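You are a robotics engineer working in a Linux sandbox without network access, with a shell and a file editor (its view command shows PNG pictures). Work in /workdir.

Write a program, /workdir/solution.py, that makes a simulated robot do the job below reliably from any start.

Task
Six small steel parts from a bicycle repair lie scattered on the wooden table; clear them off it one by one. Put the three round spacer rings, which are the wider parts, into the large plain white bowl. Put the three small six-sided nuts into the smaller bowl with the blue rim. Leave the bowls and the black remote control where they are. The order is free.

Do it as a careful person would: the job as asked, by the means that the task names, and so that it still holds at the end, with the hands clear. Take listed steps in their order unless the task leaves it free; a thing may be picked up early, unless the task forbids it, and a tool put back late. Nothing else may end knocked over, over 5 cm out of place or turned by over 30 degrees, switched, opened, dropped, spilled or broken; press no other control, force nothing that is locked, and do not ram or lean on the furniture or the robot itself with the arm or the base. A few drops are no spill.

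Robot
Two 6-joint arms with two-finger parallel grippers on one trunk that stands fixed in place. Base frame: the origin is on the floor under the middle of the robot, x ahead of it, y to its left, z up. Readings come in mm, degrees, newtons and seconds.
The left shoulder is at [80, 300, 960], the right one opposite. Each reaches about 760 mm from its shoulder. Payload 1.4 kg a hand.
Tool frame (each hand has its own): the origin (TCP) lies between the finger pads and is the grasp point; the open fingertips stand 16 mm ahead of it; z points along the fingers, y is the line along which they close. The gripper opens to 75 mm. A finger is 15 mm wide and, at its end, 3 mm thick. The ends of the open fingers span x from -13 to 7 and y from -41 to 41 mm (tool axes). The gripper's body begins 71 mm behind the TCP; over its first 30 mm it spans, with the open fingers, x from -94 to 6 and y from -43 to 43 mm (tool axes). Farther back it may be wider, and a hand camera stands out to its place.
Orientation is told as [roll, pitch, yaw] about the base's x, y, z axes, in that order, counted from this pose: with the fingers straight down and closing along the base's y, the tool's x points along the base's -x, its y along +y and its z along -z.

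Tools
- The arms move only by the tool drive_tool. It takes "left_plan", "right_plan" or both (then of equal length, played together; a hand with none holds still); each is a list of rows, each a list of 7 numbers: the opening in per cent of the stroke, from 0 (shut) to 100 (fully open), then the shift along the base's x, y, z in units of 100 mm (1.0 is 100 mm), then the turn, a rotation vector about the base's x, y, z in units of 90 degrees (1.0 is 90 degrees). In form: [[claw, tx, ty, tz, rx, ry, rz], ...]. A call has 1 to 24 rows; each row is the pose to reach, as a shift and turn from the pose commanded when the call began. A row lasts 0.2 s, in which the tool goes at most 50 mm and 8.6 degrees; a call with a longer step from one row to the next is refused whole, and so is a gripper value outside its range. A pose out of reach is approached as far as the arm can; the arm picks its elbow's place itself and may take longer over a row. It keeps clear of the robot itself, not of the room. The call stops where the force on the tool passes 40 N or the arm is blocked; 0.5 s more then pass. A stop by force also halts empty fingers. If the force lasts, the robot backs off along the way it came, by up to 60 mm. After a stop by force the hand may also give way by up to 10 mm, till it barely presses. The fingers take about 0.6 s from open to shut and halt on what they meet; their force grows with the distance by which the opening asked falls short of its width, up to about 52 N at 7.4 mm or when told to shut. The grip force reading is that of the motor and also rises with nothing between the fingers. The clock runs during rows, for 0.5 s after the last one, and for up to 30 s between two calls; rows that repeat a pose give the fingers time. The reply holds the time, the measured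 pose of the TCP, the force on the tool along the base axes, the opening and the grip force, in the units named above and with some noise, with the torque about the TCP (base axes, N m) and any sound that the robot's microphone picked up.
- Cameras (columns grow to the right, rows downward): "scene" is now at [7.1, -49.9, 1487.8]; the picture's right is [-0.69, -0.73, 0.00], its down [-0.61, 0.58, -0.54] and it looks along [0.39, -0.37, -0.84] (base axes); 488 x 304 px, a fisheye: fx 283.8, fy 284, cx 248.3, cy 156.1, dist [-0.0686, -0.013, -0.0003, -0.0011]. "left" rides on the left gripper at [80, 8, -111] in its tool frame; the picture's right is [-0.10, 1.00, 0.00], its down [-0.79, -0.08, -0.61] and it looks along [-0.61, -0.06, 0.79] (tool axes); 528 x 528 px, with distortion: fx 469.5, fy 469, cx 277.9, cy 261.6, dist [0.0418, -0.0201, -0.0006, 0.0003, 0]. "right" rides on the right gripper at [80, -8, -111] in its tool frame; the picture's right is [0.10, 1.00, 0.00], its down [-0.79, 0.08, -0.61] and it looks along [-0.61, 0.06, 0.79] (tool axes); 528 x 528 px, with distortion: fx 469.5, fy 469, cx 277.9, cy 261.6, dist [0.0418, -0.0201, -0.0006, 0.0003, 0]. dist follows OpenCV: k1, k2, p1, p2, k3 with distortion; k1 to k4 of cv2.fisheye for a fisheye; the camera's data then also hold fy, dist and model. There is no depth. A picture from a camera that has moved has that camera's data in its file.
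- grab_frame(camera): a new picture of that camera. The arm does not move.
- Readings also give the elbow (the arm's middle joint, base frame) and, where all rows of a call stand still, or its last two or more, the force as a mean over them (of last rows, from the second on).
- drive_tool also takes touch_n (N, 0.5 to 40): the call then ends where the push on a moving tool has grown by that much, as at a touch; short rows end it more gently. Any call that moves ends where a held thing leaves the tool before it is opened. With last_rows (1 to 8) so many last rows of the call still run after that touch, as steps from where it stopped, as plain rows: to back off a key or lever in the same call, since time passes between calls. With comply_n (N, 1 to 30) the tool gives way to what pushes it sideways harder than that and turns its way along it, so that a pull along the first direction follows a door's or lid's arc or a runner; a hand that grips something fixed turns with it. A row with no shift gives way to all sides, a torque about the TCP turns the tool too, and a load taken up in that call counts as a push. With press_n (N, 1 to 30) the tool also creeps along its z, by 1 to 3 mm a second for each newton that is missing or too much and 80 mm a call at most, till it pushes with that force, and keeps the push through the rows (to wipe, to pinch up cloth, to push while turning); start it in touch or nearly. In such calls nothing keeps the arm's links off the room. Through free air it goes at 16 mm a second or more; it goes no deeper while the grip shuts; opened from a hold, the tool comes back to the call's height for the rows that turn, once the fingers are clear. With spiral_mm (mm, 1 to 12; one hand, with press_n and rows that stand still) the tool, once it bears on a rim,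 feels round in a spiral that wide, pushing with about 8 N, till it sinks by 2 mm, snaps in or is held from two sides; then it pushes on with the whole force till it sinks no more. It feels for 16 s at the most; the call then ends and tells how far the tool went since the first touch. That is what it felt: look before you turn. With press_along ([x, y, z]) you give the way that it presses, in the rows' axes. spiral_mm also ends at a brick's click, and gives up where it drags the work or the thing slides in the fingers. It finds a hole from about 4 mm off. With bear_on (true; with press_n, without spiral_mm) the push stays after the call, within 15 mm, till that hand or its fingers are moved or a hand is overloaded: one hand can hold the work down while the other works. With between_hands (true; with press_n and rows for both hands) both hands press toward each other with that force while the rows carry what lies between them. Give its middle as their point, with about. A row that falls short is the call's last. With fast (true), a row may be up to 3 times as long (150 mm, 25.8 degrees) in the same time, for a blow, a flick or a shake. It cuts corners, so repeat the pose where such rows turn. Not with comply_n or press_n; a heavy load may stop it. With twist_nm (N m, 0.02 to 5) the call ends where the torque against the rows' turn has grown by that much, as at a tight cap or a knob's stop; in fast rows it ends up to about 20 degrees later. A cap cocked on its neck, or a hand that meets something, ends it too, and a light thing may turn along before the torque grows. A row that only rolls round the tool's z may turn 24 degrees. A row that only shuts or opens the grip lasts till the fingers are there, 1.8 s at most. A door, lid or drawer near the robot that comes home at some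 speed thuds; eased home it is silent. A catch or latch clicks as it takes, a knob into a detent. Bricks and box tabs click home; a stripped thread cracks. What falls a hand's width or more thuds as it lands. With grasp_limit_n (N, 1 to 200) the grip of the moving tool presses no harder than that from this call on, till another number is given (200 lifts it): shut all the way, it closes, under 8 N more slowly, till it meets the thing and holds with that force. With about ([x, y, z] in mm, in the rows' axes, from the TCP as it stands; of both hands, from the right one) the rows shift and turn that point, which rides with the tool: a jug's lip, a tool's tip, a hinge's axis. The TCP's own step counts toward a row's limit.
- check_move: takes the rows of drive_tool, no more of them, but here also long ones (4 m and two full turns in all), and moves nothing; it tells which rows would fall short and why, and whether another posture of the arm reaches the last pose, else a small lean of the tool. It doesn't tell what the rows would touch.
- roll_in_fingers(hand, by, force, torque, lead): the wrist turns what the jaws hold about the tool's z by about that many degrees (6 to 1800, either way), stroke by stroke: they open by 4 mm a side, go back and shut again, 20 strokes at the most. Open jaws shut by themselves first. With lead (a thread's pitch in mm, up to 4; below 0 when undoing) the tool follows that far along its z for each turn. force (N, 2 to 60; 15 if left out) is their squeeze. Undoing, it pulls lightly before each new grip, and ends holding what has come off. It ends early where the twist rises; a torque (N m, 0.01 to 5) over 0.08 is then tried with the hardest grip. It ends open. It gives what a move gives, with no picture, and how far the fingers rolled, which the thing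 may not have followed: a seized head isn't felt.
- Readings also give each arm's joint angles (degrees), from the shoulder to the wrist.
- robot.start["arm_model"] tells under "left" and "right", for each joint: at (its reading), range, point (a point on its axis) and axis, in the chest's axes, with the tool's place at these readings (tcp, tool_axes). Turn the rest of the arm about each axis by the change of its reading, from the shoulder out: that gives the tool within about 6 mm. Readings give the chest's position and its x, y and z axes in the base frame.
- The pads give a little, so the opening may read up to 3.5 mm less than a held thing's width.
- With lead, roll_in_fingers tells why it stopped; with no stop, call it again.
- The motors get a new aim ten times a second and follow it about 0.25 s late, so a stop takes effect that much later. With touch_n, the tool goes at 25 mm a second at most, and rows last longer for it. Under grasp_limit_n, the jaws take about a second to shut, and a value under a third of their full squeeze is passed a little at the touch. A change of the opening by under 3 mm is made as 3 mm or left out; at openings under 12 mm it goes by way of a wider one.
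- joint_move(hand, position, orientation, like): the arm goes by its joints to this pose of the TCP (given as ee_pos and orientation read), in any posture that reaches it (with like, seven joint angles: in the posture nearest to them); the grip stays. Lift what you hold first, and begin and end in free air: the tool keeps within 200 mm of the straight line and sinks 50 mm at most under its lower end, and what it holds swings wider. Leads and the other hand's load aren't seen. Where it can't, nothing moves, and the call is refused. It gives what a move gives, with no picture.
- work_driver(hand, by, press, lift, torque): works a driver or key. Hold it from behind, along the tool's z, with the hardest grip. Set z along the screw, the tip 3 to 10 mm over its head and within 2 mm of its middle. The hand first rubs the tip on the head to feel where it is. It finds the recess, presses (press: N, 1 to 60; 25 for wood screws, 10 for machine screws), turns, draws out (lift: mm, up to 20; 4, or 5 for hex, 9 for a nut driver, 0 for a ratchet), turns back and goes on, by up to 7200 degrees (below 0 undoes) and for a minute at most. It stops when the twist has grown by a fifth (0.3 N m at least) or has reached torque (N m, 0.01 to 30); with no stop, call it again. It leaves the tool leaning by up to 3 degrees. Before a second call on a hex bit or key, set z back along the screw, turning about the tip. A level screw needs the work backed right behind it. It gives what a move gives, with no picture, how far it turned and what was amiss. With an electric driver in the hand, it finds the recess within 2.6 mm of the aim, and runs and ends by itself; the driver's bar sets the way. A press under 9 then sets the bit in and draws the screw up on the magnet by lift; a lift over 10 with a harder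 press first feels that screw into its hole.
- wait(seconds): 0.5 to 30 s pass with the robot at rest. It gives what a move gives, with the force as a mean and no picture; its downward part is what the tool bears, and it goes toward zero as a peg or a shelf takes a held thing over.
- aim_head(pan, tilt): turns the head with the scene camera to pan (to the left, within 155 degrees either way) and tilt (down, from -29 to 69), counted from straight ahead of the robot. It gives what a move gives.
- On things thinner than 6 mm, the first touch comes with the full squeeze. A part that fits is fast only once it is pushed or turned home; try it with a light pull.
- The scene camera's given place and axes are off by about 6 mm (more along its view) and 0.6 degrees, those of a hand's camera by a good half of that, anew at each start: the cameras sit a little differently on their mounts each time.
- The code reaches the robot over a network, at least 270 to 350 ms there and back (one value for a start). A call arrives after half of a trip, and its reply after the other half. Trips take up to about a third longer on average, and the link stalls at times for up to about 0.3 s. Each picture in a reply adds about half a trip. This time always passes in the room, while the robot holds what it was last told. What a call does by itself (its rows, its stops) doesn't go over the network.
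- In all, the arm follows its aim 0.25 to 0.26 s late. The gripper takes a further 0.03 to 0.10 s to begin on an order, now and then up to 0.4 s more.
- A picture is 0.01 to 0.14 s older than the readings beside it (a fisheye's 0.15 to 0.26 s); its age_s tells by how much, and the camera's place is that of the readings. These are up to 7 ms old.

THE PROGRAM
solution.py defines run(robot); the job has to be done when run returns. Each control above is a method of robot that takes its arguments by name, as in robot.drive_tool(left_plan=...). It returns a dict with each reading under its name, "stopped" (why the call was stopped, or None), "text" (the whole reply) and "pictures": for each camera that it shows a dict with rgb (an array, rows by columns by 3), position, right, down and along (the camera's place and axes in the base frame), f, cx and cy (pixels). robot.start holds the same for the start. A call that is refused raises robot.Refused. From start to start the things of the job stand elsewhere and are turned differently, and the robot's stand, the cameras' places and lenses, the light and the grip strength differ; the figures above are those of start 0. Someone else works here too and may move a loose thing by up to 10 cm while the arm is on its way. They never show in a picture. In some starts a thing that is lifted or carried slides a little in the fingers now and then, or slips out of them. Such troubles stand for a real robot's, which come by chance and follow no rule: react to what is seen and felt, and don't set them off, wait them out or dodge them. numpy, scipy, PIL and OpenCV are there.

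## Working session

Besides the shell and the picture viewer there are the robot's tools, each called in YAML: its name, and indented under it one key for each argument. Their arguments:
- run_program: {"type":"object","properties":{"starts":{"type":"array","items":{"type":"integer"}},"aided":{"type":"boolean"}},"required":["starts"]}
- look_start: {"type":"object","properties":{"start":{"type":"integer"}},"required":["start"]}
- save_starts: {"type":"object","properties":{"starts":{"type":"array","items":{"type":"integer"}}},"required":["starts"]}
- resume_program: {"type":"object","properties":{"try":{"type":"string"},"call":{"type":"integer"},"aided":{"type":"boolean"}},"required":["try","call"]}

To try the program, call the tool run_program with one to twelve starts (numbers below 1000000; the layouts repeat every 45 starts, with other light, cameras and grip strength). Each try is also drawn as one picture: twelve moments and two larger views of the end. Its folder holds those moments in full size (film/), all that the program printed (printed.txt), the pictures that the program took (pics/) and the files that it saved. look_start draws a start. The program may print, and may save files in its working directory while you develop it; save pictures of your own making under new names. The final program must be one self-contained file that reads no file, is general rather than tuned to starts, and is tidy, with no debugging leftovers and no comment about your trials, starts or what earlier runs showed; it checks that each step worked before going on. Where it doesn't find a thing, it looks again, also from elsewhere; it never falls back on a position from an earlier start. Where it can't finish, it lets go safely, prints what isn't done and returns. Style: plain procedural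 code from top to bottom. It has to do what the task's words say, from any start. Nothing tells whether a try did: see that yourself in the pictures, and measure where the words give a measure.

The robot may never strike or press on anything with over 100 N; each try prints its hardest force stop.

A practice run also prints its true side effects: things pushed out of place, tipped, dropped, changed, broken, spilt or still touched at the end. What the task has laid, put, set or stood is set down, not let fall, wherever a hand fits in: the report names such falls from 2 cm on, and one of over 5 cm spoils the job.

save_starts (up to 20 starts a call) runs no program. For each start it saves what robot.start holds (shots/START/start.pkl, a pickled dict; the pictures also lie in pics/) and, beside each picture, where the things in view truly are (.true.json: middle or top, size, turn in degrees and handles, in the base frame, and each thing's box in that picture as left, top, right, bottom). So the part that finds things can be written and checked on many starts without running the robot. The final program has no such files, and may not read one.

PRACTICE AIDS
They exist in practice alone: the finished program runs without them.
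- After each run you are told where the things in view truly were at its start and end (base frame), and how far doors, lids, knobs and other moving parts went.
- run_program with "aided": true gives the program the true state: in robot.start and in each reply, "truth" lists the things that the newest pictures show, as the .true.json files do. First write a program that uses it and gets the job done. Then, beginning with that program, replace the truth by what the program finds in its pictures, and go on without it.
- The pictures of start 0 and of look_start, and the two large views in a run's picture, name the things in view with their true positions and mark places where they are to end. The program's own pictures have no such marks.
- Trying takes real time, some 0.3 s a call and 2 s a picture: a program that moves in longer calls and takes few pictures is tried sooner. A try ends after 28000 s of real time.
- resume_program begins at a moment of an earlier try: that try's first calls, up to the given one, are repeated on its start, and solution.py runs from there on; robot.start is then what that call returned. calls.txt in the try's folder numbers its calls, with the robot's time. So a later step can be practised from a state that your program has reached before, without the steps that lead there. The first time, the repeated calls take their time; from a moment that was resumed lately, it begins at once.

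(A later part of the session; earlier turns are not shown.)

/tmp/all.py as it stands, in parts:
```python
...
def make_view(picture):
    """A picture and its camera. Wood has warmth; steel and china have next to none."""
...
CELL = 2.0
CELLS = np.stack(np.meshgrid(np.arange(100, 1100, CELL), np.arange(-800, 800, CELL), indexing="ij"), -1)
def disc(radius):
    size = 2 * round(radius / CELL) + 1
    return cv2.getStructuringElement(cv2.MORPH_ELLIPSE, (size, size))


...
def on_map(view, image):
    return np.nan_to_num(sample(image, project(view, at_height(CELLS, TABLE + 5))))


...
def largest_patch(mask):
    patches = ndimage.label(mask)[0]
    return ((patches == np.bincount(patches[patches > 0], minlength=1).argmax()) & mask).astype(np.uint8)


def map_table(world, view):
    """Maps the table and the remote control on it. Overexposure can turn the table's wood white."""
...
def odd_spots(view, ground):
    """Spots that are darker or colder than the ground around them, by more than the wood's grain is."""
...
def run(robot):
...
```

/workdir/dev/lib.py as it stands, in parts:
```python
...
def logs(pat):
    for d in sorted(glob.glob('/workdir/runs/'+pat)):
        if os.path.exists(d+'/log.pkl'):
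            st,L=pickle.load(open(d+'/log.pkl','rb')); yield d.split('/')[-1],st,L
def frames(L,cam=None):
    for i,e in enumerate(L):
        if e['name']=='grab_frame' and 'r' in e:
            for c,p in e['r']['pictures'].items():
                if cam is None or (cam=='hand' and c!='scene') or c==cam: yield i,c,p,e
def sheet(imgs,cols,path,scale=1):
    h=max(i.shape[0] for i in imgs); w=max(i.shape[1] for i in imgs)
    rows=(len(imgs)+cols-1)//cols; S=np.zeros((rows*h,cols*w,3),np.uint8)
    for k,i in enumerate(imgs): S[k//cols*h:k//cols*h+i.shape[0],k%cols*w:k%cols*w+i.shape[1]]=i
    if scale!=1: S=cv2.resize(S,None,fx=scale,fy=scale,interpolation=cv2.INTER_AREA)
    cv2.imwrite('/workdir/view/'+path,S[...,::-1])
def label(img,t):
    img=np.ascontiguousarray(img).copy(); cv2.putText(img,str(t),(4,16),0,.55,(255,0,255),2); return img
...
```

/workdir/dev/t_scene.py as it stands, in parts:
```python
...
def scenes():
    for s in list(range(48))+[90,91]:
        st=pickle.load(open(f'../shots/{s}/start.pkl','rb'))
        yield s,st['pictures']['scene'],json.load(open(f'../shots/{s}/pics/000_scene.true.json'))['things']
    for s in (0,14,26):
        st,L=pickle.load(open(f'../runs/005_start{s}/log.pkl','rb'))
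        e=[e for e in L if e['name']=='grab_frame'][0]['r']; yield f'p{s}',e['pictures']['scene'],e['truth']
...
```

run_program:
  starts: [475,520,468,453,469,465,462,482]

```text
start 475: the program ran to its end; ended at 448 s after 230 calls; force stops 0; side effects: stem spacer was let fall 3 cm into its place; stem spacer was let fall 4 cm into its place; stem spacer was let fall 3 cm into its place; axle nut was let fall 4 cm into its place; axle nut was let fall 3 cm into its place; axle nut was let fall 3 cm into its place; picture: runs/025_start475/film.png
truly, at the start (base frame, mm): stem spacer middle [678.0, 195.0, 765.0], turned -106.0 degrees; cereal bowl middle [765.0, 69.0, 796.0], turned -8.0 degrees; stem spacer middle [629.0, 119.0, 765.0], turned -62.0 degrees; stem spacer middle [590.0, -22.0, 765.0], turned 13.0 degrees; axle nut middle [763.0, -321.0, 764.0], turned 146.0 degrees; prep bowl middle [815.0, -202.0, 786.0], turned -54.0 degrees; axle nut middle [635.0, -244.0, 764.0], turned 63.0 degrees
truly, at the end (base frame, mm): stem spacer middle [771.0, 65.0, 782.0], turned -119.0 degrees; cereal bowl middle [765.0, 69.0, 796.0], turned -8.0 degrees; prep bowl middle [813.0, -202.0, 786.0], turned -49.0 degrees
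truly, parts that move: remote power button slides from 0 (shut) to 4 (open) mm: -0 at the start, -0 to -0 on the way, -0 at the end; remote channel button slides from 0 (shut) to 4 (open) mm: -0 at the start, -0 to -0 on the way, -0 at the end
The rings are in the white bowl.
The nuts are in the blue bowl.

start 520: the program ran to its end; ended at 503 s after 263 calls; force stops 0; side effects: stem spacer was let fall 3 cm into its place; stem spacer was let fall 4 cm into its place; axle nut was let fall 3 cm into its place; axle nut was let fall 4 cm into its place; picture: runs/025_start520/film.png
truly, at the start (base frame, mm): stem spacer middle [678.0, 195.0, 765.0], turned -106.0 degrees; cereal bowl middle [765.0, 69.0, 796.0], turned -8.0 degrees; stem spacer middle [629.0, 119.0, 765.0], turned -62.0 degrees; stem spacer middle [590.0, -22.0, 765.0], turned 13.0 degrees; axle nut middle [763.0, -321.0, 764.0], turned 146.0 degrees; prep bowl middle [815.0, -202.0, 786.0], turned -54.0 degrees; axle nut middle [635.0, -244.0, 764.0], turned 63.0 degrees; axle nut middle [635.0, -371.0, 764.0], turned -117.0 degrees
truly, at the end (base frame, mm): cereal bowl middle [765.0, 69.0, 796.0], turned -7.0 degrees; stem spacer middle [758.0, 69.0, 778.0], turned -41.0 degrees; stem spacer middle [785.0, 71.0, 772.0], turned 135.0 degrees; prep bowl middle [814.0, -201.0, 786.0], turned -51.0 degrees
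truly, parts that move: remote power button slides from 0 (shut) to 4 (open) mm: -0 at the start, -0 to -0 on the way, -0 at the end; remote channel button slides from 0 (shut) to 4 (open) mm: -0 at the start, -0 to -0 on the way, -0 at the end
The rings are in the white bowl.
The nuts are in the blue bowl.

start 468: the program ran to its end; ended at 603 s after 291 calls; force stops 0; side effects: axle nut was let fall 2 cm into its place; axle nut was let fall 5 cm into its place; axle nut was let fall 3 cm into its place; picture: runs/025_start468/film.png
truly, at the start (base frame, mm): stem spacer middle [600.0, 357.0, 765.0], turned 136.0 degrees; cereal bowl middle [710.0, 217.0, 796.0], turned 93.0 degrees; stem spacer middle [498.0, 221.0, 765.0], turned -111.0 degrees; stem spacer middle [486.0, 127.0, 765.0], turned 125.0 degrees; axle nut middle [643.0, -53.0, 764.0], turned -12.0 degrees; prep bowl middle [768.0, 11.0, 786.0], turned 119.0 degrees; axle nut middle [498.0, 63.0, 764.0], turned -179.0 degrees; axle nut middle [543.0, -130.0, 764.0], turned 35.0 degrees
truly, at the end (base frame, mm): stem spacer middle [709.0, 218.0, 782.0], turned 112.0 degrees; cereal bowl middle [710.0, 217.0, 796.0], turned 93.0 degrees; prep bowl middle [768.0, 11.0, 786.0], turned 119.0 degrees; axle nut middle [783.0, 2.0, 771.0], turned -172.0 degrees
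truly, parts that move: remote channel button slides from 0 (shut) to 4 (open) mm: -0 at the start, -0 to -0 on the way, -0 at the end; remote power button slides from 0 (shut) to 4 (open) mm: -0 at the start, -0 to -0 on the way, -0 at the end
The rings are in the white bowl.
The nuts are in the blue bowl.

start 453: the program ran to its end; ended at 532 s after 277 calls; force stops 0; side effects: axle nut was let fall 3 cm into its place; axle nut was let fall 3 cm into its place; axle nut was let fall 4 cm into its place; picture: runs/025_start453/film.png
truly, at the start (base frame, mm): stem spacer middle [565.0, 102.0, 765.0], turned 127.0 degrees; cereal bowl middle [695.0, 36.0, 796.0], turned -88.0 degrees; stem spacer middle [495.0, -48.0, 765.0], turned 144.0 degrees; stem spacer middle [509.0, -105.0, 765.0], turned 95.0 degrees; prep bowl middle [809.0, -145.0, 786.0], turned -139.0 degrees; axle nut middle [632.0, -203.0, 764.0], turned 144.0 degrees; axle nut middle [504.0, -292.0, 764.0], turned 115.0 degrees
truly, at the end (base frame, mm): stem spacer middle [703.0, 41.0, 782.0], turned 113.0 degrees; cereal bowl middle [694.0, 35.0, 796.0], turned -90.0 degrees; prep bowl middle [809.0, -145.0, 786.0], turned -138.0 degrees; axle nut middle [827.0, -150.0, 778.0], turned 8.0 degrees
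truly, parts that move: remote power button slides from 0 (shut) to 4 (open) mm: -0 at the start, -0 to -0 on the way, -0 at the end; remote channel button slides from 0 (shut) to 4 (open) mm: -0 at the start, -0 to -0 on the way, -0 at the end
The rings are in the white bowl.
The nuts are in the blue bowl.

start 469: the program ran to its end; ended at 544 s after 330 calls; force stops 0; side effects: axle nut was let fall 2 cm into its place; axle nut was let fall 3 cm into its place; picture: runs/025_start469/film.png
truly, at the start (base frame, mm): stem spacer middle [573.0, 269.0, 765.0], turned 20.0 degrees; cereal bowl middle [542.0, 125.0, 796.0], turned 175.0 degrees; stem spacer middle [488.0, 238.0, 765.0], turned 30.0 degrees; stem spacer middle [544.0, -52.0, 765.0], turned 124.0 degrees; axle nut middle [548.0, -246.0, 764.0], turned 83.0 degrees; prep bowl middle [772.0, -75.0, 786.0], turned -77.0 degrees; axle nut middle [495.0, -114.0, 764.0], turned -71.0 degrees; axle nut middle [608.0, -280.0, 764.0], turned -20.0 degrees
truly, at the end (base frame, mm): stem spacer middle [525.0, 138.0, 772.0], turned 0.0 degrees; cereal bowl middle [542.0, 125.0, 796.0], turned 175.0 degrees; stem spacer middle [488.0, 238.0, 765.0], turned 30.0 degrees; stem spacer middle [555.0, 122.0, 772.0], turned 140.0 degrees; prep bowl middle [770.0, -76.0, 786.0], turned -76.0 degrees; axle nut middle [783.0, -85.0, 777.0], turned 10.0 degrees
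truly, parts that move: remote channel button slides from 0 (shut) to 4 (open) mm: -0 at the start, -0 to -0 on the way, -0 at the end; remote power button slides from 0 (shut) to 4 (open) mm: -0 at the start, -0 to -0 on the way, -0 at the end
Not done: of the rings, 0 still lie on the table and 1 could not be found.
The nuts are in the blue bowl.

start 465: the program ran to its end; ended at 431 s after 228 calls; force stops 0; side effects: stem spacer was let fall 3 cm into its place; stem spacer was let fall 3 cm into its place; picture: runs/025_start465/film.png
truly, at the start (base frame, mm): stem spacer middle [574.0, 57.0, 765.0], turned 169.0 degrees; cereal bowl middle [741.0, -11.0, 796.0], turned -36.0 degrees; stem spacer middle [470.0, 46.0, 765.0], turned -169.0 degrees; stem spacer middle [553.0, -158.0, 765.0], turned -80.0 degrees; axle nut middle [652.0, -363.0, 764.0], turned -47.0 degrees; prep bowl middle [673.0, -236.0, 786.0], turned -41.0 degrees; axle nut middle [483.0, -302.0, 764.0], turned -97.0 degrees; axle nut middle [607.0, -354.0, 764.0], turned 3.0 degrees
truly, at the end (base frame, mm): stem spacer middle [739.0, -9.0, 782.0], turned 136.0 degrees; cereal bowl middle [739.0, -12.0, 796.0], turned -40.0 degrees; axle nut middle [676.0, -238.0, 779.0], turned -14.0 degrees; prep bowl middle [673.0, -236.0, 786.0], turned -40.0 degrees
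truly, parts that move: remote power button slides from 0 (shut) to 4 (open) mm: -0 at the start, -0 to -0 on the way, -0 at the end; remote channel button slides from 0 (shut) to 4 (open) mm: -0 at the start, -0 to -0 on the way, -0 at the end
The rings are in the white bowl.
The nuts are in the blue bowl.

start 462: the program ran to its end; ended at 518 s after 276 calls; force stops 0; side effects: stem spacer was let fall 2 cm into its place; picture: runs/025_start462/film.png
truly, at the start (base frame, mm): stem spacer middle [581.0, 130.0, 765.0], turned 63.0 degrees; cereal bowl middle [732.0, 40.0, 796.0], turned 29.0 degrees; stem spacer middle [458.0, 27.0, 765.0], turned -125.0 degrees; stem spacer middle [479.0, -130.0, 765.0], turned 128.0 degrees; axle nut middle [591.0, -295.0, 764.0], turned 77.0 degrees; prep bowl middle [774.0, -203.0, 786.0], turned 97.0 degrees; axle nut middle [562.0, -169.0, 764.0], turned -166.0 degrees; axle nut middle [479.0, -234.0, 764.0], turned 129.0 degrees
truly, at the end (base frame, mm): stem spacer middle [737.0, 46.0, 782.0], turned 63.0 degrees; cereal bowl middle [729.0, 43.0, 796.0], turned 35.0 degrees; prep bowl middle [774.0, -204.0, 786.0], turned 97.0 degrees
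truly, parts that move: remote channel button slides from 0 (shut) to 4 (open) mm: -0 at the start, -0 to -0 on the way, -0 at the end; remote power button slides from 0 (shut) to 4 (open) mm: -0 at the start, -0 to -0 on the way, -0 at the end
The rings are in the white bowl.
The nuts are in the blue bowl.

start 482: the program ran to its end; ended at 441 s after 241 calls; force stops 0; side effects: none; picture: runs/025_start482/film.png
truly, at the start (base frame, mm): stem spacer middle [666.0, 246.0, 765.0], turned -48.0 degrees; cereal bowl middle [719.0, 128.0, 796.0], turned 91.0 degrees; stem spacer middle [452.0, 224.0, 765.0], turned 119.0 degrees; stem spacer middle [554.0, 10.0, 765.0], turned 122.0 degrees; axle nut middle [683.0, -159.0, 764.0], turned -10.0 degrees; prep bowl middle [641.0, -70.0, 786.0], turned 180.0 degrees; axle nut middle [552.0, -116.0, 764.0], turned 161.0 degrees
truly, at the end (base frame, mm): stem spacer middle [732.0, 127.0, 782.0], turned -58.0 degrees; cereal bowl middle [719.0, 128.0, 796.0], turned 91.0 degrees; axle nut middle [627.0, -84.0, 776.0], turned -50.0 degrees; prep bowl middle [642.0, -71.0, 786.0], turned 177.0 degrees; axle nut middle [655.0, -66.0, 771.0], turned 176.0 degrees; axle nut middle [639.0, -73.0, 775.0], turned 102.0 degrees
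truly, parts that move: remote power button slides from 0 (shut) to 4 (open) mm: -0 at the start, -0 to -0 on the way, -0 at the end; remote channel button slides from 0 (shut) to 4 (open) mm: -0 at the start, -0 to -0 on the way, -0 at the end
The rings are in the white bowl.
The nuts are in the blue bowl.
```

```bash
cd /workdir; cut -c1-260 runs/025_start469/notes.txt | grep -vE "^ *[0-9]+ look [a-z]+ seen \[[^]]*\]$" | head -70; cat dev/t_over.py; cat dev/t_show.py
```

```text
   5 overview [[496.0, -112.0], [532.0, -50.0], [532.0, 72.0], [548.0, -240.0], [582.0, 274.0], [608.0, -276.0], [754.0, -70.0]]
   8 look right seen ['r0', 'n1', 'n2', 'n3'] NEW r0 [567.6 -44.5] NEW n1 [ 554.1 -242.1] NEW n2 [ 509.7 -106.1] NEW n3 [ 613.2 -280.7]
  18 look left seen ['r4'] NEW r4 [574.9 258.9]
  27 look left seen ['r5', 'n6'] NEW r5 [546.6 -48.8] NEW n6 [ 496.2 -110.6] GONE r0 GONE n2
  31 look right seen ['b7'] NEW b7 [767.8 -81.5]
  35 SWEEP
  70 look left seen ['r5', 'n6', 'w8'] NEW w8 [535.9 121.1]
  76 look left seen ['w8'] GONE r4
  79 look left seen ['w8', 'r9'] NEW r9 [571.4 265.5]
 108 pick right nut 6 [ 489.3 -120.2] OK present True width 20.9 elbow 74.1 cost 1.7 open 46.0 head 23 tilt 10
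 117 release OK 43.4 head 17 tilt 66 [767.4 -88.3 808.1]
 137 pick right nut 1 [ 539.4 -254.8] OK present True width 20.9 elbow 66.9 cost 3.0 open 46.0 head -10 tilt 10
 152 release OK 43.8 head 17 tilt 64 [758.  -89.2 808.9]
 167 pick right nut 3 [ 599.8 -288.5] OK present True width 20.9 elbow 46.1 cost 4.9 open 46.0 head 6 tilt 15
 178 release OK 42.8 head 17 tilt 66 [766.9 -88.7 808.1]
 196 pick left ring 5 [538.6 -59.6] OK present True width 32.4 elbow 58.2 cost 11.5 open 58.0 head -37 tilt 35
 207 release OK 16.7 head -21 tilt 36 [547.  121.8 788.5]
 222 pick left ring 9 [569.5 265.4] OK present True width 32.7 elbow 58.8 cost 1.5 open 58.0 head -4 tilt 15
 232 release OK 25.8 head -21 tilt 16 [518.7 136.2 797.9]
 237 overview [[532.0, 72.0], [574.0, 128.0], [756.0, -72.0]]
 250 SWEEP
 316 overview [[532.0, 72.0], [574.0, 128.0], [756.0, -72.0]]
 330 cpu 81.5
"""t_over.py RUN calls : pictures with the logged things drawn through the logged calibration, and all raw fits."""
from lib import *
pat=sys.argv[1]; ids=[int(a) for a in sys.argv[2:]]
for name,st,L in logs(pat):
    arms={s:make_arm(st,i,s) for i,s in enumerate(('right','left'))}; ims=[]
    for i in ids:
        e=L[i-1]; (c,p),=e['r']['pictures'].items(); s=e['state']; a=arms[c]; a.errors=s['errors']
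        v=make_view(p); v.joints=s['joints']; place_camera(a,v); img=np.ascontiguousarray(p['rgb']).copy()
        for k,idx,pl,present,seen in s['things']:
            if present or idx==s['things'][-1][1]:
                px=project(v,at_height(pl,TABLE+HEIGHT[k]))
                if (px>0).all() and (px<528).all(): cv2.putText(img,k[0]+str(idx),tuple((px+[14,-8]).astype(int)),0,.5,(0,0,255) if seen else (255,0,0),1); cv2.drawMarker(img,tuple(px.astype(int)),(0,0,255),0,6)
        coarse,fine=edge_slopes(v,1.8),edge_slopes(v,1.0)
        print(i,c,'cam',v.place,'err',s['errors'])
        for k in PARTS:
            for pl,sz in rough_outlines(v,coarse,k,0.06)[:6]:
                f=fit_outline(v,fine,k,pl,sz)
                if f.score>0.55: print('   ',k,f.place,'size %.2f score %.2f share %.2f'%(f.size,f.score,f.share),'col',colours_fit(v,k,pl,sz),'dist %.0f'%length(at_height(f.place,TABLE)-v.place))
        ims.append(label(img,'%d %s'%(i,c)))
    sheet(ims,min(len(ims),3),'show.png',0.9)
from lib import *
pat=sys.argv[1]; ids=[int(a) for a in sys.argv[2:]]
for name,st,L in logs(pat):
    ims=[]
    for i in ids:
        e=L[i-1]
        for c,p in e['r']['pictures'].items():
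            img=label(p['rgb'],'%d %s age %s'%(i,c,p.get('age_s')))
            print(i,c,np.array(e['last'].get(c+'_joint angles',0)),'state',e.get('state',{}).get('joints'), [(NAME.get(t['name'],t['name']),t.get('middle')) for t in e['r'].get('truth',[]) if t['name']!='bay table'])
            ims.append(img)
    sheet(ims,min(len(ims),4),'show.png',0.7 if len(ims)>2 else 1)
```

```bash
cd /workdir; grep -E "release|pick|FAILED|STOPPED|REFUSED" runs/025_start468/notes.txt | cut -c1-200; cat dev/t_rel.py; cat dev/t_calls.py
```

```text
  57 pick left nut 4 [498.9  63.3] OK present True width 20.9 elbow 57.3 cost 1.3 open 46.0 head -28 tilt 10
  71 release FAILED 50.0 head -22 tilt 72 [750.4  15.  813.3]
  79 release OK 4.4 head -37 tilt 12 [461.2   2.1 777.1]
  79 BRING FAILED nut width 29.8 [462.2   5.1 845.8]
 103 pick left nut 8 [466.8   2.5] OK present True width 20.9 elbow 53.6 cost 1.6 open 46.0 head -36 tilt 10
 118 release OK 50.0 head -22 tilt 72 [750.2  14.9 813.3]
 145 pick left nut 0 [ 545.  -131.8] OK present True width 20.9 elbow 51.2 cost 18.2 open 46.0 head -52 tilt 44
 154 release OK 46.4 head -22 tilt 70 [750.7  24.2 814.1]
 172 pick left nut 1 [645.4 -53.8] OK present True width 20.7 elbow 51.4 cost 22.4 open 46.0 head -41 tilt 54
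 187 release OK 47.1 head -22 tilt 72 [751.6  14.8 814.8]
 205 pick left ring 2 [486.6 127.7] OK present True width 32.9 elbow 75.9 cost 1.0 open 58.0 head -22 tilt 10
 216 release OK 27.6 head -7 tilt 48 [718.2 220.  795.1]
 233 pick left ring 3 [498.8 221. ] OK present True width 32.3 elbow 82.2 cost 1.0 open 58.0 head -10 tilt 10
 244 release OK 34.0 head -7 tilt 44 [704.1 219.2 802.2]
 261 pick left ring 5 [603.6 359.5] OK present True width 28.7 elbow 55.5 cost 4.0 open 58.0 head 6 tilt 20
 272 release OK 31.9 head -7 tilt 44 [704.5 218.3 801.3]
"""Release statistics: offset from the planned release after each call of the descent."""
from lib import *
import re
rows=[]
for pat in sys.argv[2:]:
  for name,st,L in logs(pat):
    arms={s:make_arm(st,i,s) for i,s in enumerate(('right','left'))}
    for line in open('/workdir/runs/%s/notes.txt'%name):
        m=re.match(r'\s*(\d+) release (\w+) ([\d.]+) head (\S+) tilt (\d+) \[(.*)\]',line)
        if not m: continue
        n=int(m[1]); goal=np.array(m[6].split(),float); j=n-1
        while 'state' not in L[j]: j-=1
        side=next(iter(L[j]['r']['pictures'])); a=arms[side]; a.errors=np.r_[L[j]['state']['errors'],0,0][:20]; seq=[]
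        for e in L[j+1:n]:
            if 'r' not in e: continue
            take_readings(a,e['r']); d=true_pose(a,a.joints)[0]-goal
            op=e['name']=='drive_tool' and e['k'][side+'_plan'][0][0]>0
            if d[2]<45 and length(d[:2])<20: seq.append('%s%.0f/%.0f%s'%({'wait':'w'}.get(e['name'],'O' if op else ''),d[2],length(d[:2]),'!' if e['r']['stopped'] else '')); el=a.joints[2]
            if op: break
        rows.append((el,name[-3:],m[2],m[3],m[5],' '.join(seq)))
for r in sorted(rows):
    if r[0]<float(sys.argv[1]): print('elbow %.0f %s %s over %s tilt %s: %s'%r)
from lib import *
a,b=int(sys.argv[2]),int(sys.argv[3])
for name,st,L in logs(sys.argv[1]):
    for i in range(a,b+1):
        e=L[i-1]; r=e.get('r',{}); k=e['k']
        if e['name']=='grab_frame': print(i,'grab'); continue
        side=sys.argv[4]
        rows=np.array(k.get(side+'_plan',np.zeros((0,7))))
        print(i,e['name'][:5],len(rows),'to',(rows[-1,1:4]*100 if len(rows) else ''),'t %.1f'%r['clock'],'pos',np.array(r[side+'_ee_pos']),'J',np.array(r[side+'_joint angles'])[[0,1,3,4,5]],'F',np.array(r[side+'_ft_force']),'w',r[side+'_width'],(r.get('stopped') or '')[:17])
```

View /workdir/runs/025_start469/film.png

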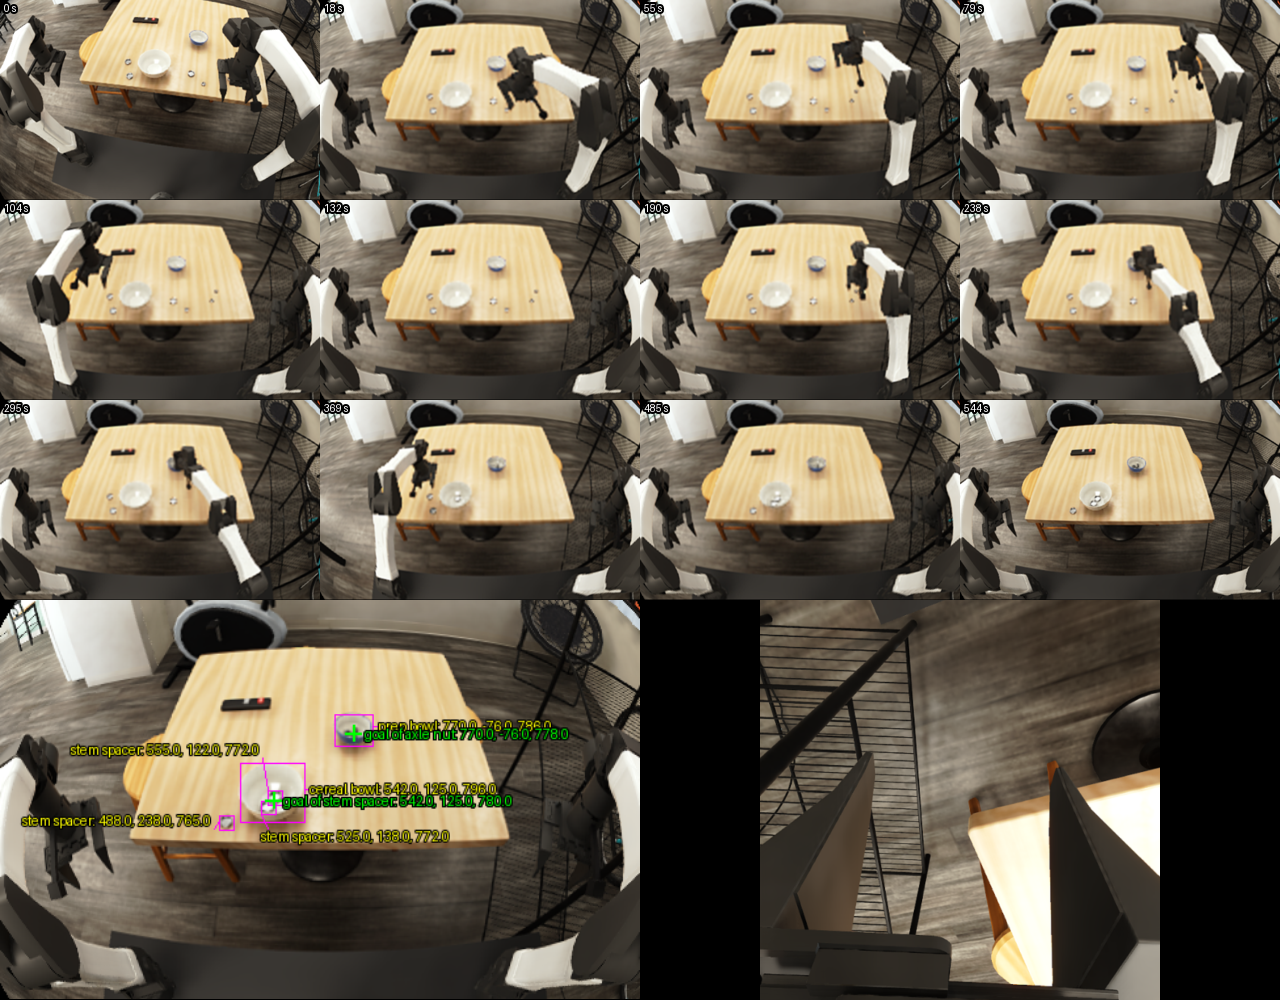

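```bash
cd /workdir/dev; export OMP_NUM_THREADS=1 OPENBLAS_NUM_THREADS=1; cat t_scene.py; cat > t_map.py <<'E'
"""t_map.py RUN : the table maps of a run."""
from lib import *
ims=[]
for name,st,L in logs(sys.argv[1]):
    for i,c,p,e in list(frames(L,'scene'))[:2]:
        v=make_view(p); w=Record(); g=map_table(w,v)
        img=np.stack([on_map(v,p['rgb'][...,k]) for k in range(3)],-1).astype(np.uint8).copy()
        value, whiteness, warmth = (on_map(v, image) for image in (v.value, v.whiteness, v.warmth))
        wood = (whiteness > 0.68 * np.percentile(whiteness, 85)) & ((warmth > 0.03) | (whiteness > 240))
        for m,col in ((g,(0,0,255)),(w.table,(0,255,0)),(w.remote,(255,0,0))):
            cv2.drawContours(img,cv2.findContours(m.astype(np.uint8),cv2.RETR_LIST,cv2.CHAIN_APPROX_NONE)[0],-1,col,1)
        for s in odd_spots(v,g): cv2.circle(img,tuple(((s-CELLS[0,0])/CELL).astype(int)[::-1].tolist()),12,(255,0,255),1)
        ims+= [img[::-1,::-1].copy(), np.repeat(wood[::-1,::-1,None]*255,3,2).astype(np.uint8)]
sheet(ims,2,'show.png')
E
python3 t_map.py 025_start469
```

```text
import glob,pickle,json,sys,os
exec(''.join(open(f).read() for f in sorted(glob.glob('/workdir/dev/src/*.py'))))
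np.set_printoptions(precision=1,suppress=True,linewidth=200)
def scenes():
    for s in list(range(48))+[90,91]:
        st=pickle.load(open(f'../shots/{s}/start.pkl','rb'))
        yield s,st['pictures']['scene'],json.load(open(f'../shots/{s}/pics/000_scene.true.json'))['things']
    for s in (0,14,26):
        st,L=pickle.load(open(f'../runs/005_start{s}/log.pkl','rb'))
        e=[e for e in L if e['name']=='grab_frame'][0]['r']; yield f'p{s}',e['pictures']['scene'],e['truth']
NAME={'stem spacer':'ring','axle nut':'nut','cereal bowl':'white bowl','prep bowl':'blue bowl'}
if __name__=='__main__':
  for s,pic,T in scenes():
    v=make_view(pic); b=rough_bowls(v); o=[]
    for t in T:
        k=NAME[t['name']]
        if 'bowl' in k:
            bx=t.get('box',[0]*4); o.append(f"{k[:4]} {b[k]-t['centre'][:2] if k in b else 'MISS %d'%(bx[2]-bx[0])}")
    print(s,*o,end=' | ')
```

View /workdir/view/show.png

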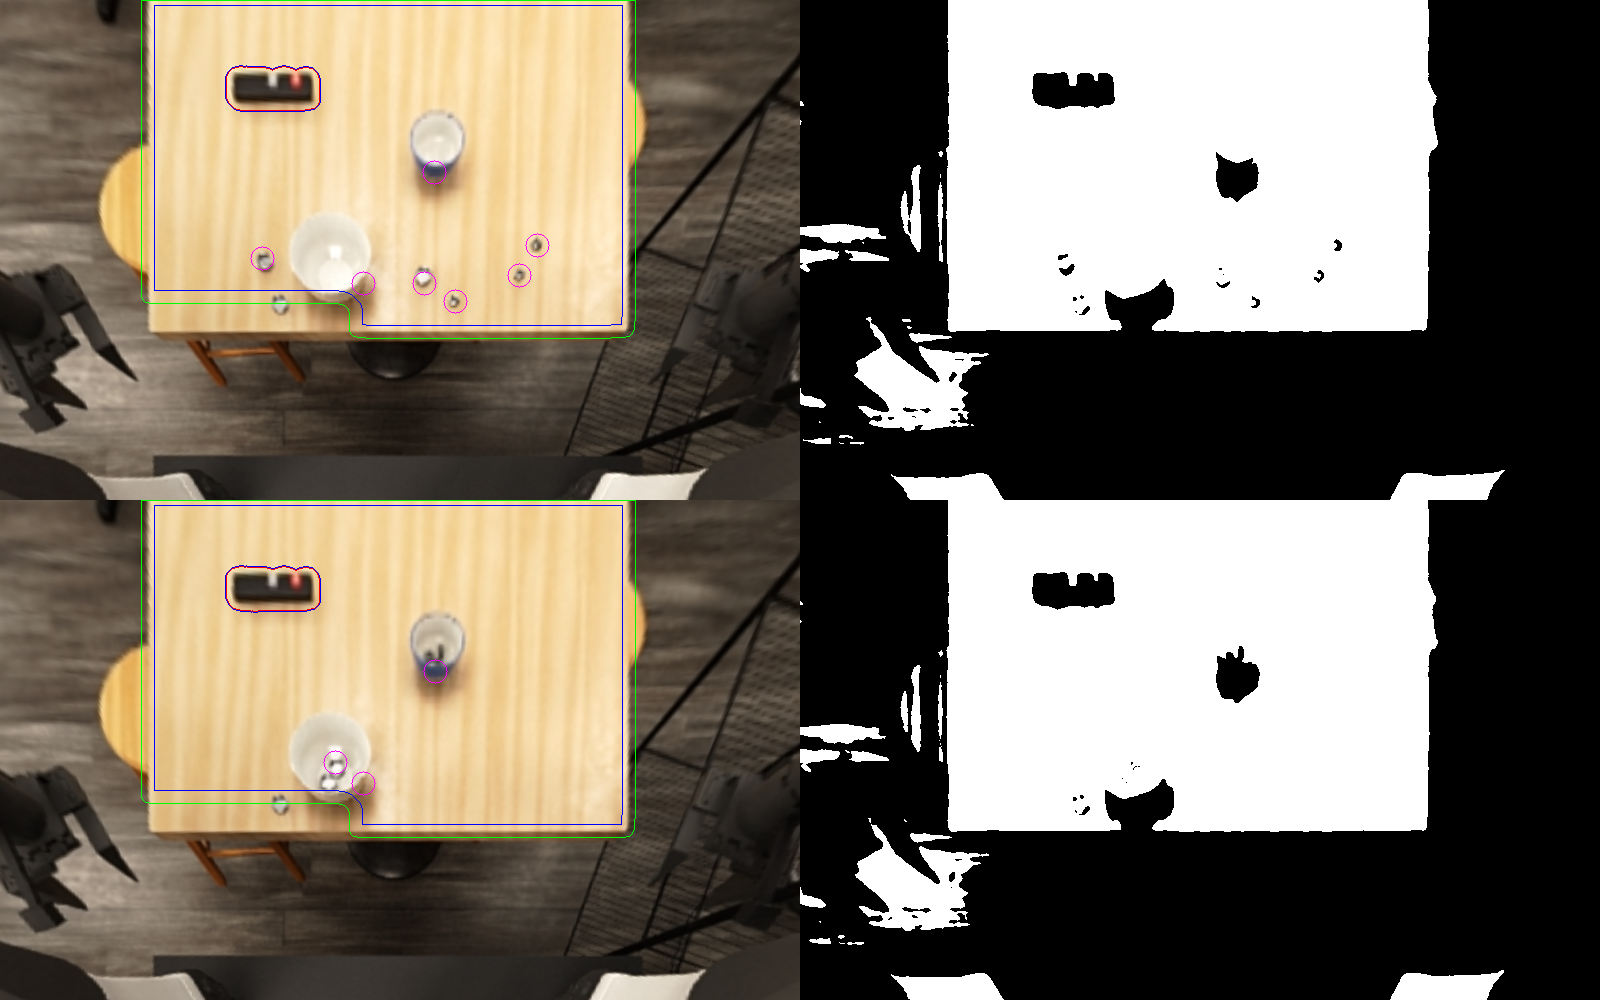

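```bash
cd /workdir/dev; export OMP_NUM_THREADS=1 OPENBLAS_NUM_THREADS=1; cat > t_map2.py <<'E'
from lib import *
def variants(v):
    value, whiteness, warmth = (on_map(v, image) for image in (v.value, v.whiteness, v.warmth))
    wood = (whiteness > 0.68 * np.percentile(whiteness, 85)) & ((warmth > 0.03) | (whiteness > 240))
    wood = largest_patch(cv2.morphologyEx(wood.astype(np.uint8), cv2.MORPH_OPEN, disc(8))>0)
    sq=np.ones((201, 201), np.uint8)
    old = ndimage.binary_fill_holes(cv2.morphologyEx(wood, cv2.MORPH_CLOSE, disc(36))).astype(np.uint8)
    old = cv2.morphologyEx(old, cv2.MORPH_OPEN, sq, borderValue=0)
    new = ndimage.binary_fill_holes(cv2.morphologyEx(wood, cv2.MORPH_CLOSE, np.ones((121,121),np.uint8))).astype(np.uint8)
    new = cv2.morphologyEx(new, cv2.MORPH_OPEN, sq, borderValue=0)
    return old,new
rows=[]; cache=[]
for name,st,L in logs('0*'):
    if int(name[:3])<8: continue
    fr=[f for f in frames(L,'scene')]
    for i,c,p,e in fr[:1]+fr[1:][-1:]:
        cache.append((name,i,p))
pickle.dump(cache,open('cache/scenes.pkl','wb'))
print(len(cache))
out=[]
for name,i,p in cache:
    v=make_view(p); old,new=variants(v)
    def rect(m):
        if not m.any(): return 0,0,(0,0,0,0)
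        (cx,cy),(a,b),ang=cv2.minAreaRect(cv2.findNonZero(m)); pts=CELLS[m>0]
        return a*b-m.sum(), (ang+45)%90-45,(pts[:,0].min(),pts[:,0].max(),pts[:,1].min(),pts[:,1].max())
    out.append((name,i,rect(old),rect(new),int((new>old).sum()),int((old>new).sum())))
A=np.array([[o[2][0],o[3][0],o[3][1],*o[3][2],o[4],o[5]] for o in out])
print('pct',); print(np.percentile(A,[0,5,50,95,100],axis=0))
order=np.argsort(-A[:,-2])[:6].tolist()+np.argsort(-A[:,1])[:6].tolist()
ims=[]
for k in order:
    name,i,p=cache[k]; v=make_view(p); old,new=variants(v); print(out[k])
    img=np.stack([on_map(v,p['rgb'][...,c]) for c in range(3)],-1).astype(np.uint8).copy()
    for m,col in ((old,(255,0,0)),(new,(0,160,255))):
        cv2.drawContours(img,cv2.findContours(m,cv2.RETR_LIST,cv2.CHAIN_APPROX_NONE)[0],-1,col,2)
    ims.append(label(img[::-1,::-1].copy(),name))
sheet(ims,3,'show.png',0.6)
E
timeout 560 python3 t_map2.py
```

```text
149
pct
[[ -817.1  -768.1     0.    100.   1098.   -648.    328.     92.      0. ]
 [ -683.8  -666.8     0.    230.   1098.   -596.4   372.8   447.      0. ]
 [  -17.   -169.      0.    418.   1098.   -506.    474.   1001.      0. ]
 [ 2012.6  1321.      0.    544.   1098.   -356.    624.  13628.6    33.8]
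 [24982.   6328.9     0.    544.   1098.   -344.    644.  41224.    438. ]]
('016_start176', 178, (np.float64(2514.9446411170065), 0.0, (np.float64(206.0), np.float64(1046.0), np.float64(-576.0), np.float64(398.0))), (np.float64(1264.0), 0.0, (np.float64(100.0), np.float64(1098.0), np.float64(-578.0), np.float64(402.0))), 41224, 3)
('016_start176', 3, (np.float64(2502.9446411170065), 0.0, (np.float64(206.0), np.float64(1046.0), np.float64(-576.0), np.float64(398.0))), (np.float64(1358.939636234194), 0.0, (np.float64(100.0), np.float64(1098.0), np.float64(-578.0), np.float64(402.0))), 41115, 1)
('008_start36', 3, (np.float64(1352.9453125037253), 0.0, (np.float64(218.0), np.float64(1044.0), np.float64(-502.0), np.float64(464.0))), (np.float64(5562.939941409975), 0.0, (np.float64(100.0), np.float64(1098.0), np.float64(-502.0), np.float64(468.0))), 38347, 21)
('009_start36', 3, (np.float64(1133.0), 0.0, (np.float64(218.0), np.float64(1044.0), np.float64(-502.0), np.float64(464.0))), (np.float64(6328.939941409975), 0.0, (np.float64(100.0), np.float64(1098.0), np.float64(-502.0), np.float64(468.0))), 37372, 32)
('010_start36', 155, (np.float64(1285.0), 0.0, (np.float64(216.0), np.float64(1044.0), np.float64(-502.0), np.float64(464.0))), (np.float64(6066.0), 0.0, (np.float64(100.0), np.float64(1098.0), np.float64(-502.0), np.float64(468.0))), 37308, 36)
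('010_start36', 3, (np.float64(1339.945251468569), 0.0, (np.float64(216.0), np.float64(1044.0), np.float64(-502.0), np.float64(464.0))), (np.float64(5836.9400024451315), 0.0, (np.float64(100.0), np.float64(1098.0), np.float64(-500.0), np.float64(468.0))), 37292, 235)
('009_start36', 3, (np.float64(1133.0), 0.0, (np.float64(218.0), np.float64(1044.0), np.float64(-502.0), np.float64(464.0))), (np.float64(6328.939941409975), 0.0, (np.float64(100.0), np.float64(1098.0), np.float64(-502.0), np.float64(468.0))), 37372, 32)
('010_start36', 155, (np.float64(1285.0), 0.0, (np.float64(216.0), np.float64(1044.0), np.float64(-502.0), np.float64(464.0))), (np.float64(6066.0), 0.0, (np.float64(100.0), np.float64(1098.0), np.float64(-502.0), np.float64(468.0))), 37308, 36)
('010_start36', 3, (np.float64(1339.945251468569), 0.0, (np.float64(216.0), np.float64(1044.0), np.float64(-502.0), np.float64(464.0))), (np.float64(5836.9400024451315), 0.0, (np.float64(100.0), np.float64(1098.0), np.float64(-500.0), np.float64(468.0))), 37292, 235)
('008_start36', 3, (np.float64(1352.9453125037253), 0.0, (np.float64(218.0), np.float64(1044.0), np.float64(-502.0), np.float64(464.0))), (np.float64(5562.939941409975), 0.0, (np.float64(100.0), np.float64(1098.0), np.float64(-502.0), np.float64(468.0))), 38347, 21)
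('014_start137', 3, (np.float64(1834.946716312319), 0.0, (np.float64(322.0), np.float64(1098.0), np.float64(-364.0), np.float64(606.0))), (np.float64(2091.0), 0.0, (np.float64(322.0), np.float64(1098.0), np.float64(-368.0), np.float64(610.0))), 1301, 5)
('015_start165', 3, (np.float64(1798.9483642615378), 0.0, (np.float64(378.0), np.float64(1098.0), np.float64(-646.0), np.float64(326.0))), (np.float64(2037.948181156069), 0.0, (np.float64(376.0), np.float64(1098.0), np.float64(-648.0), np.float64(328.0))), 970, 1)
```

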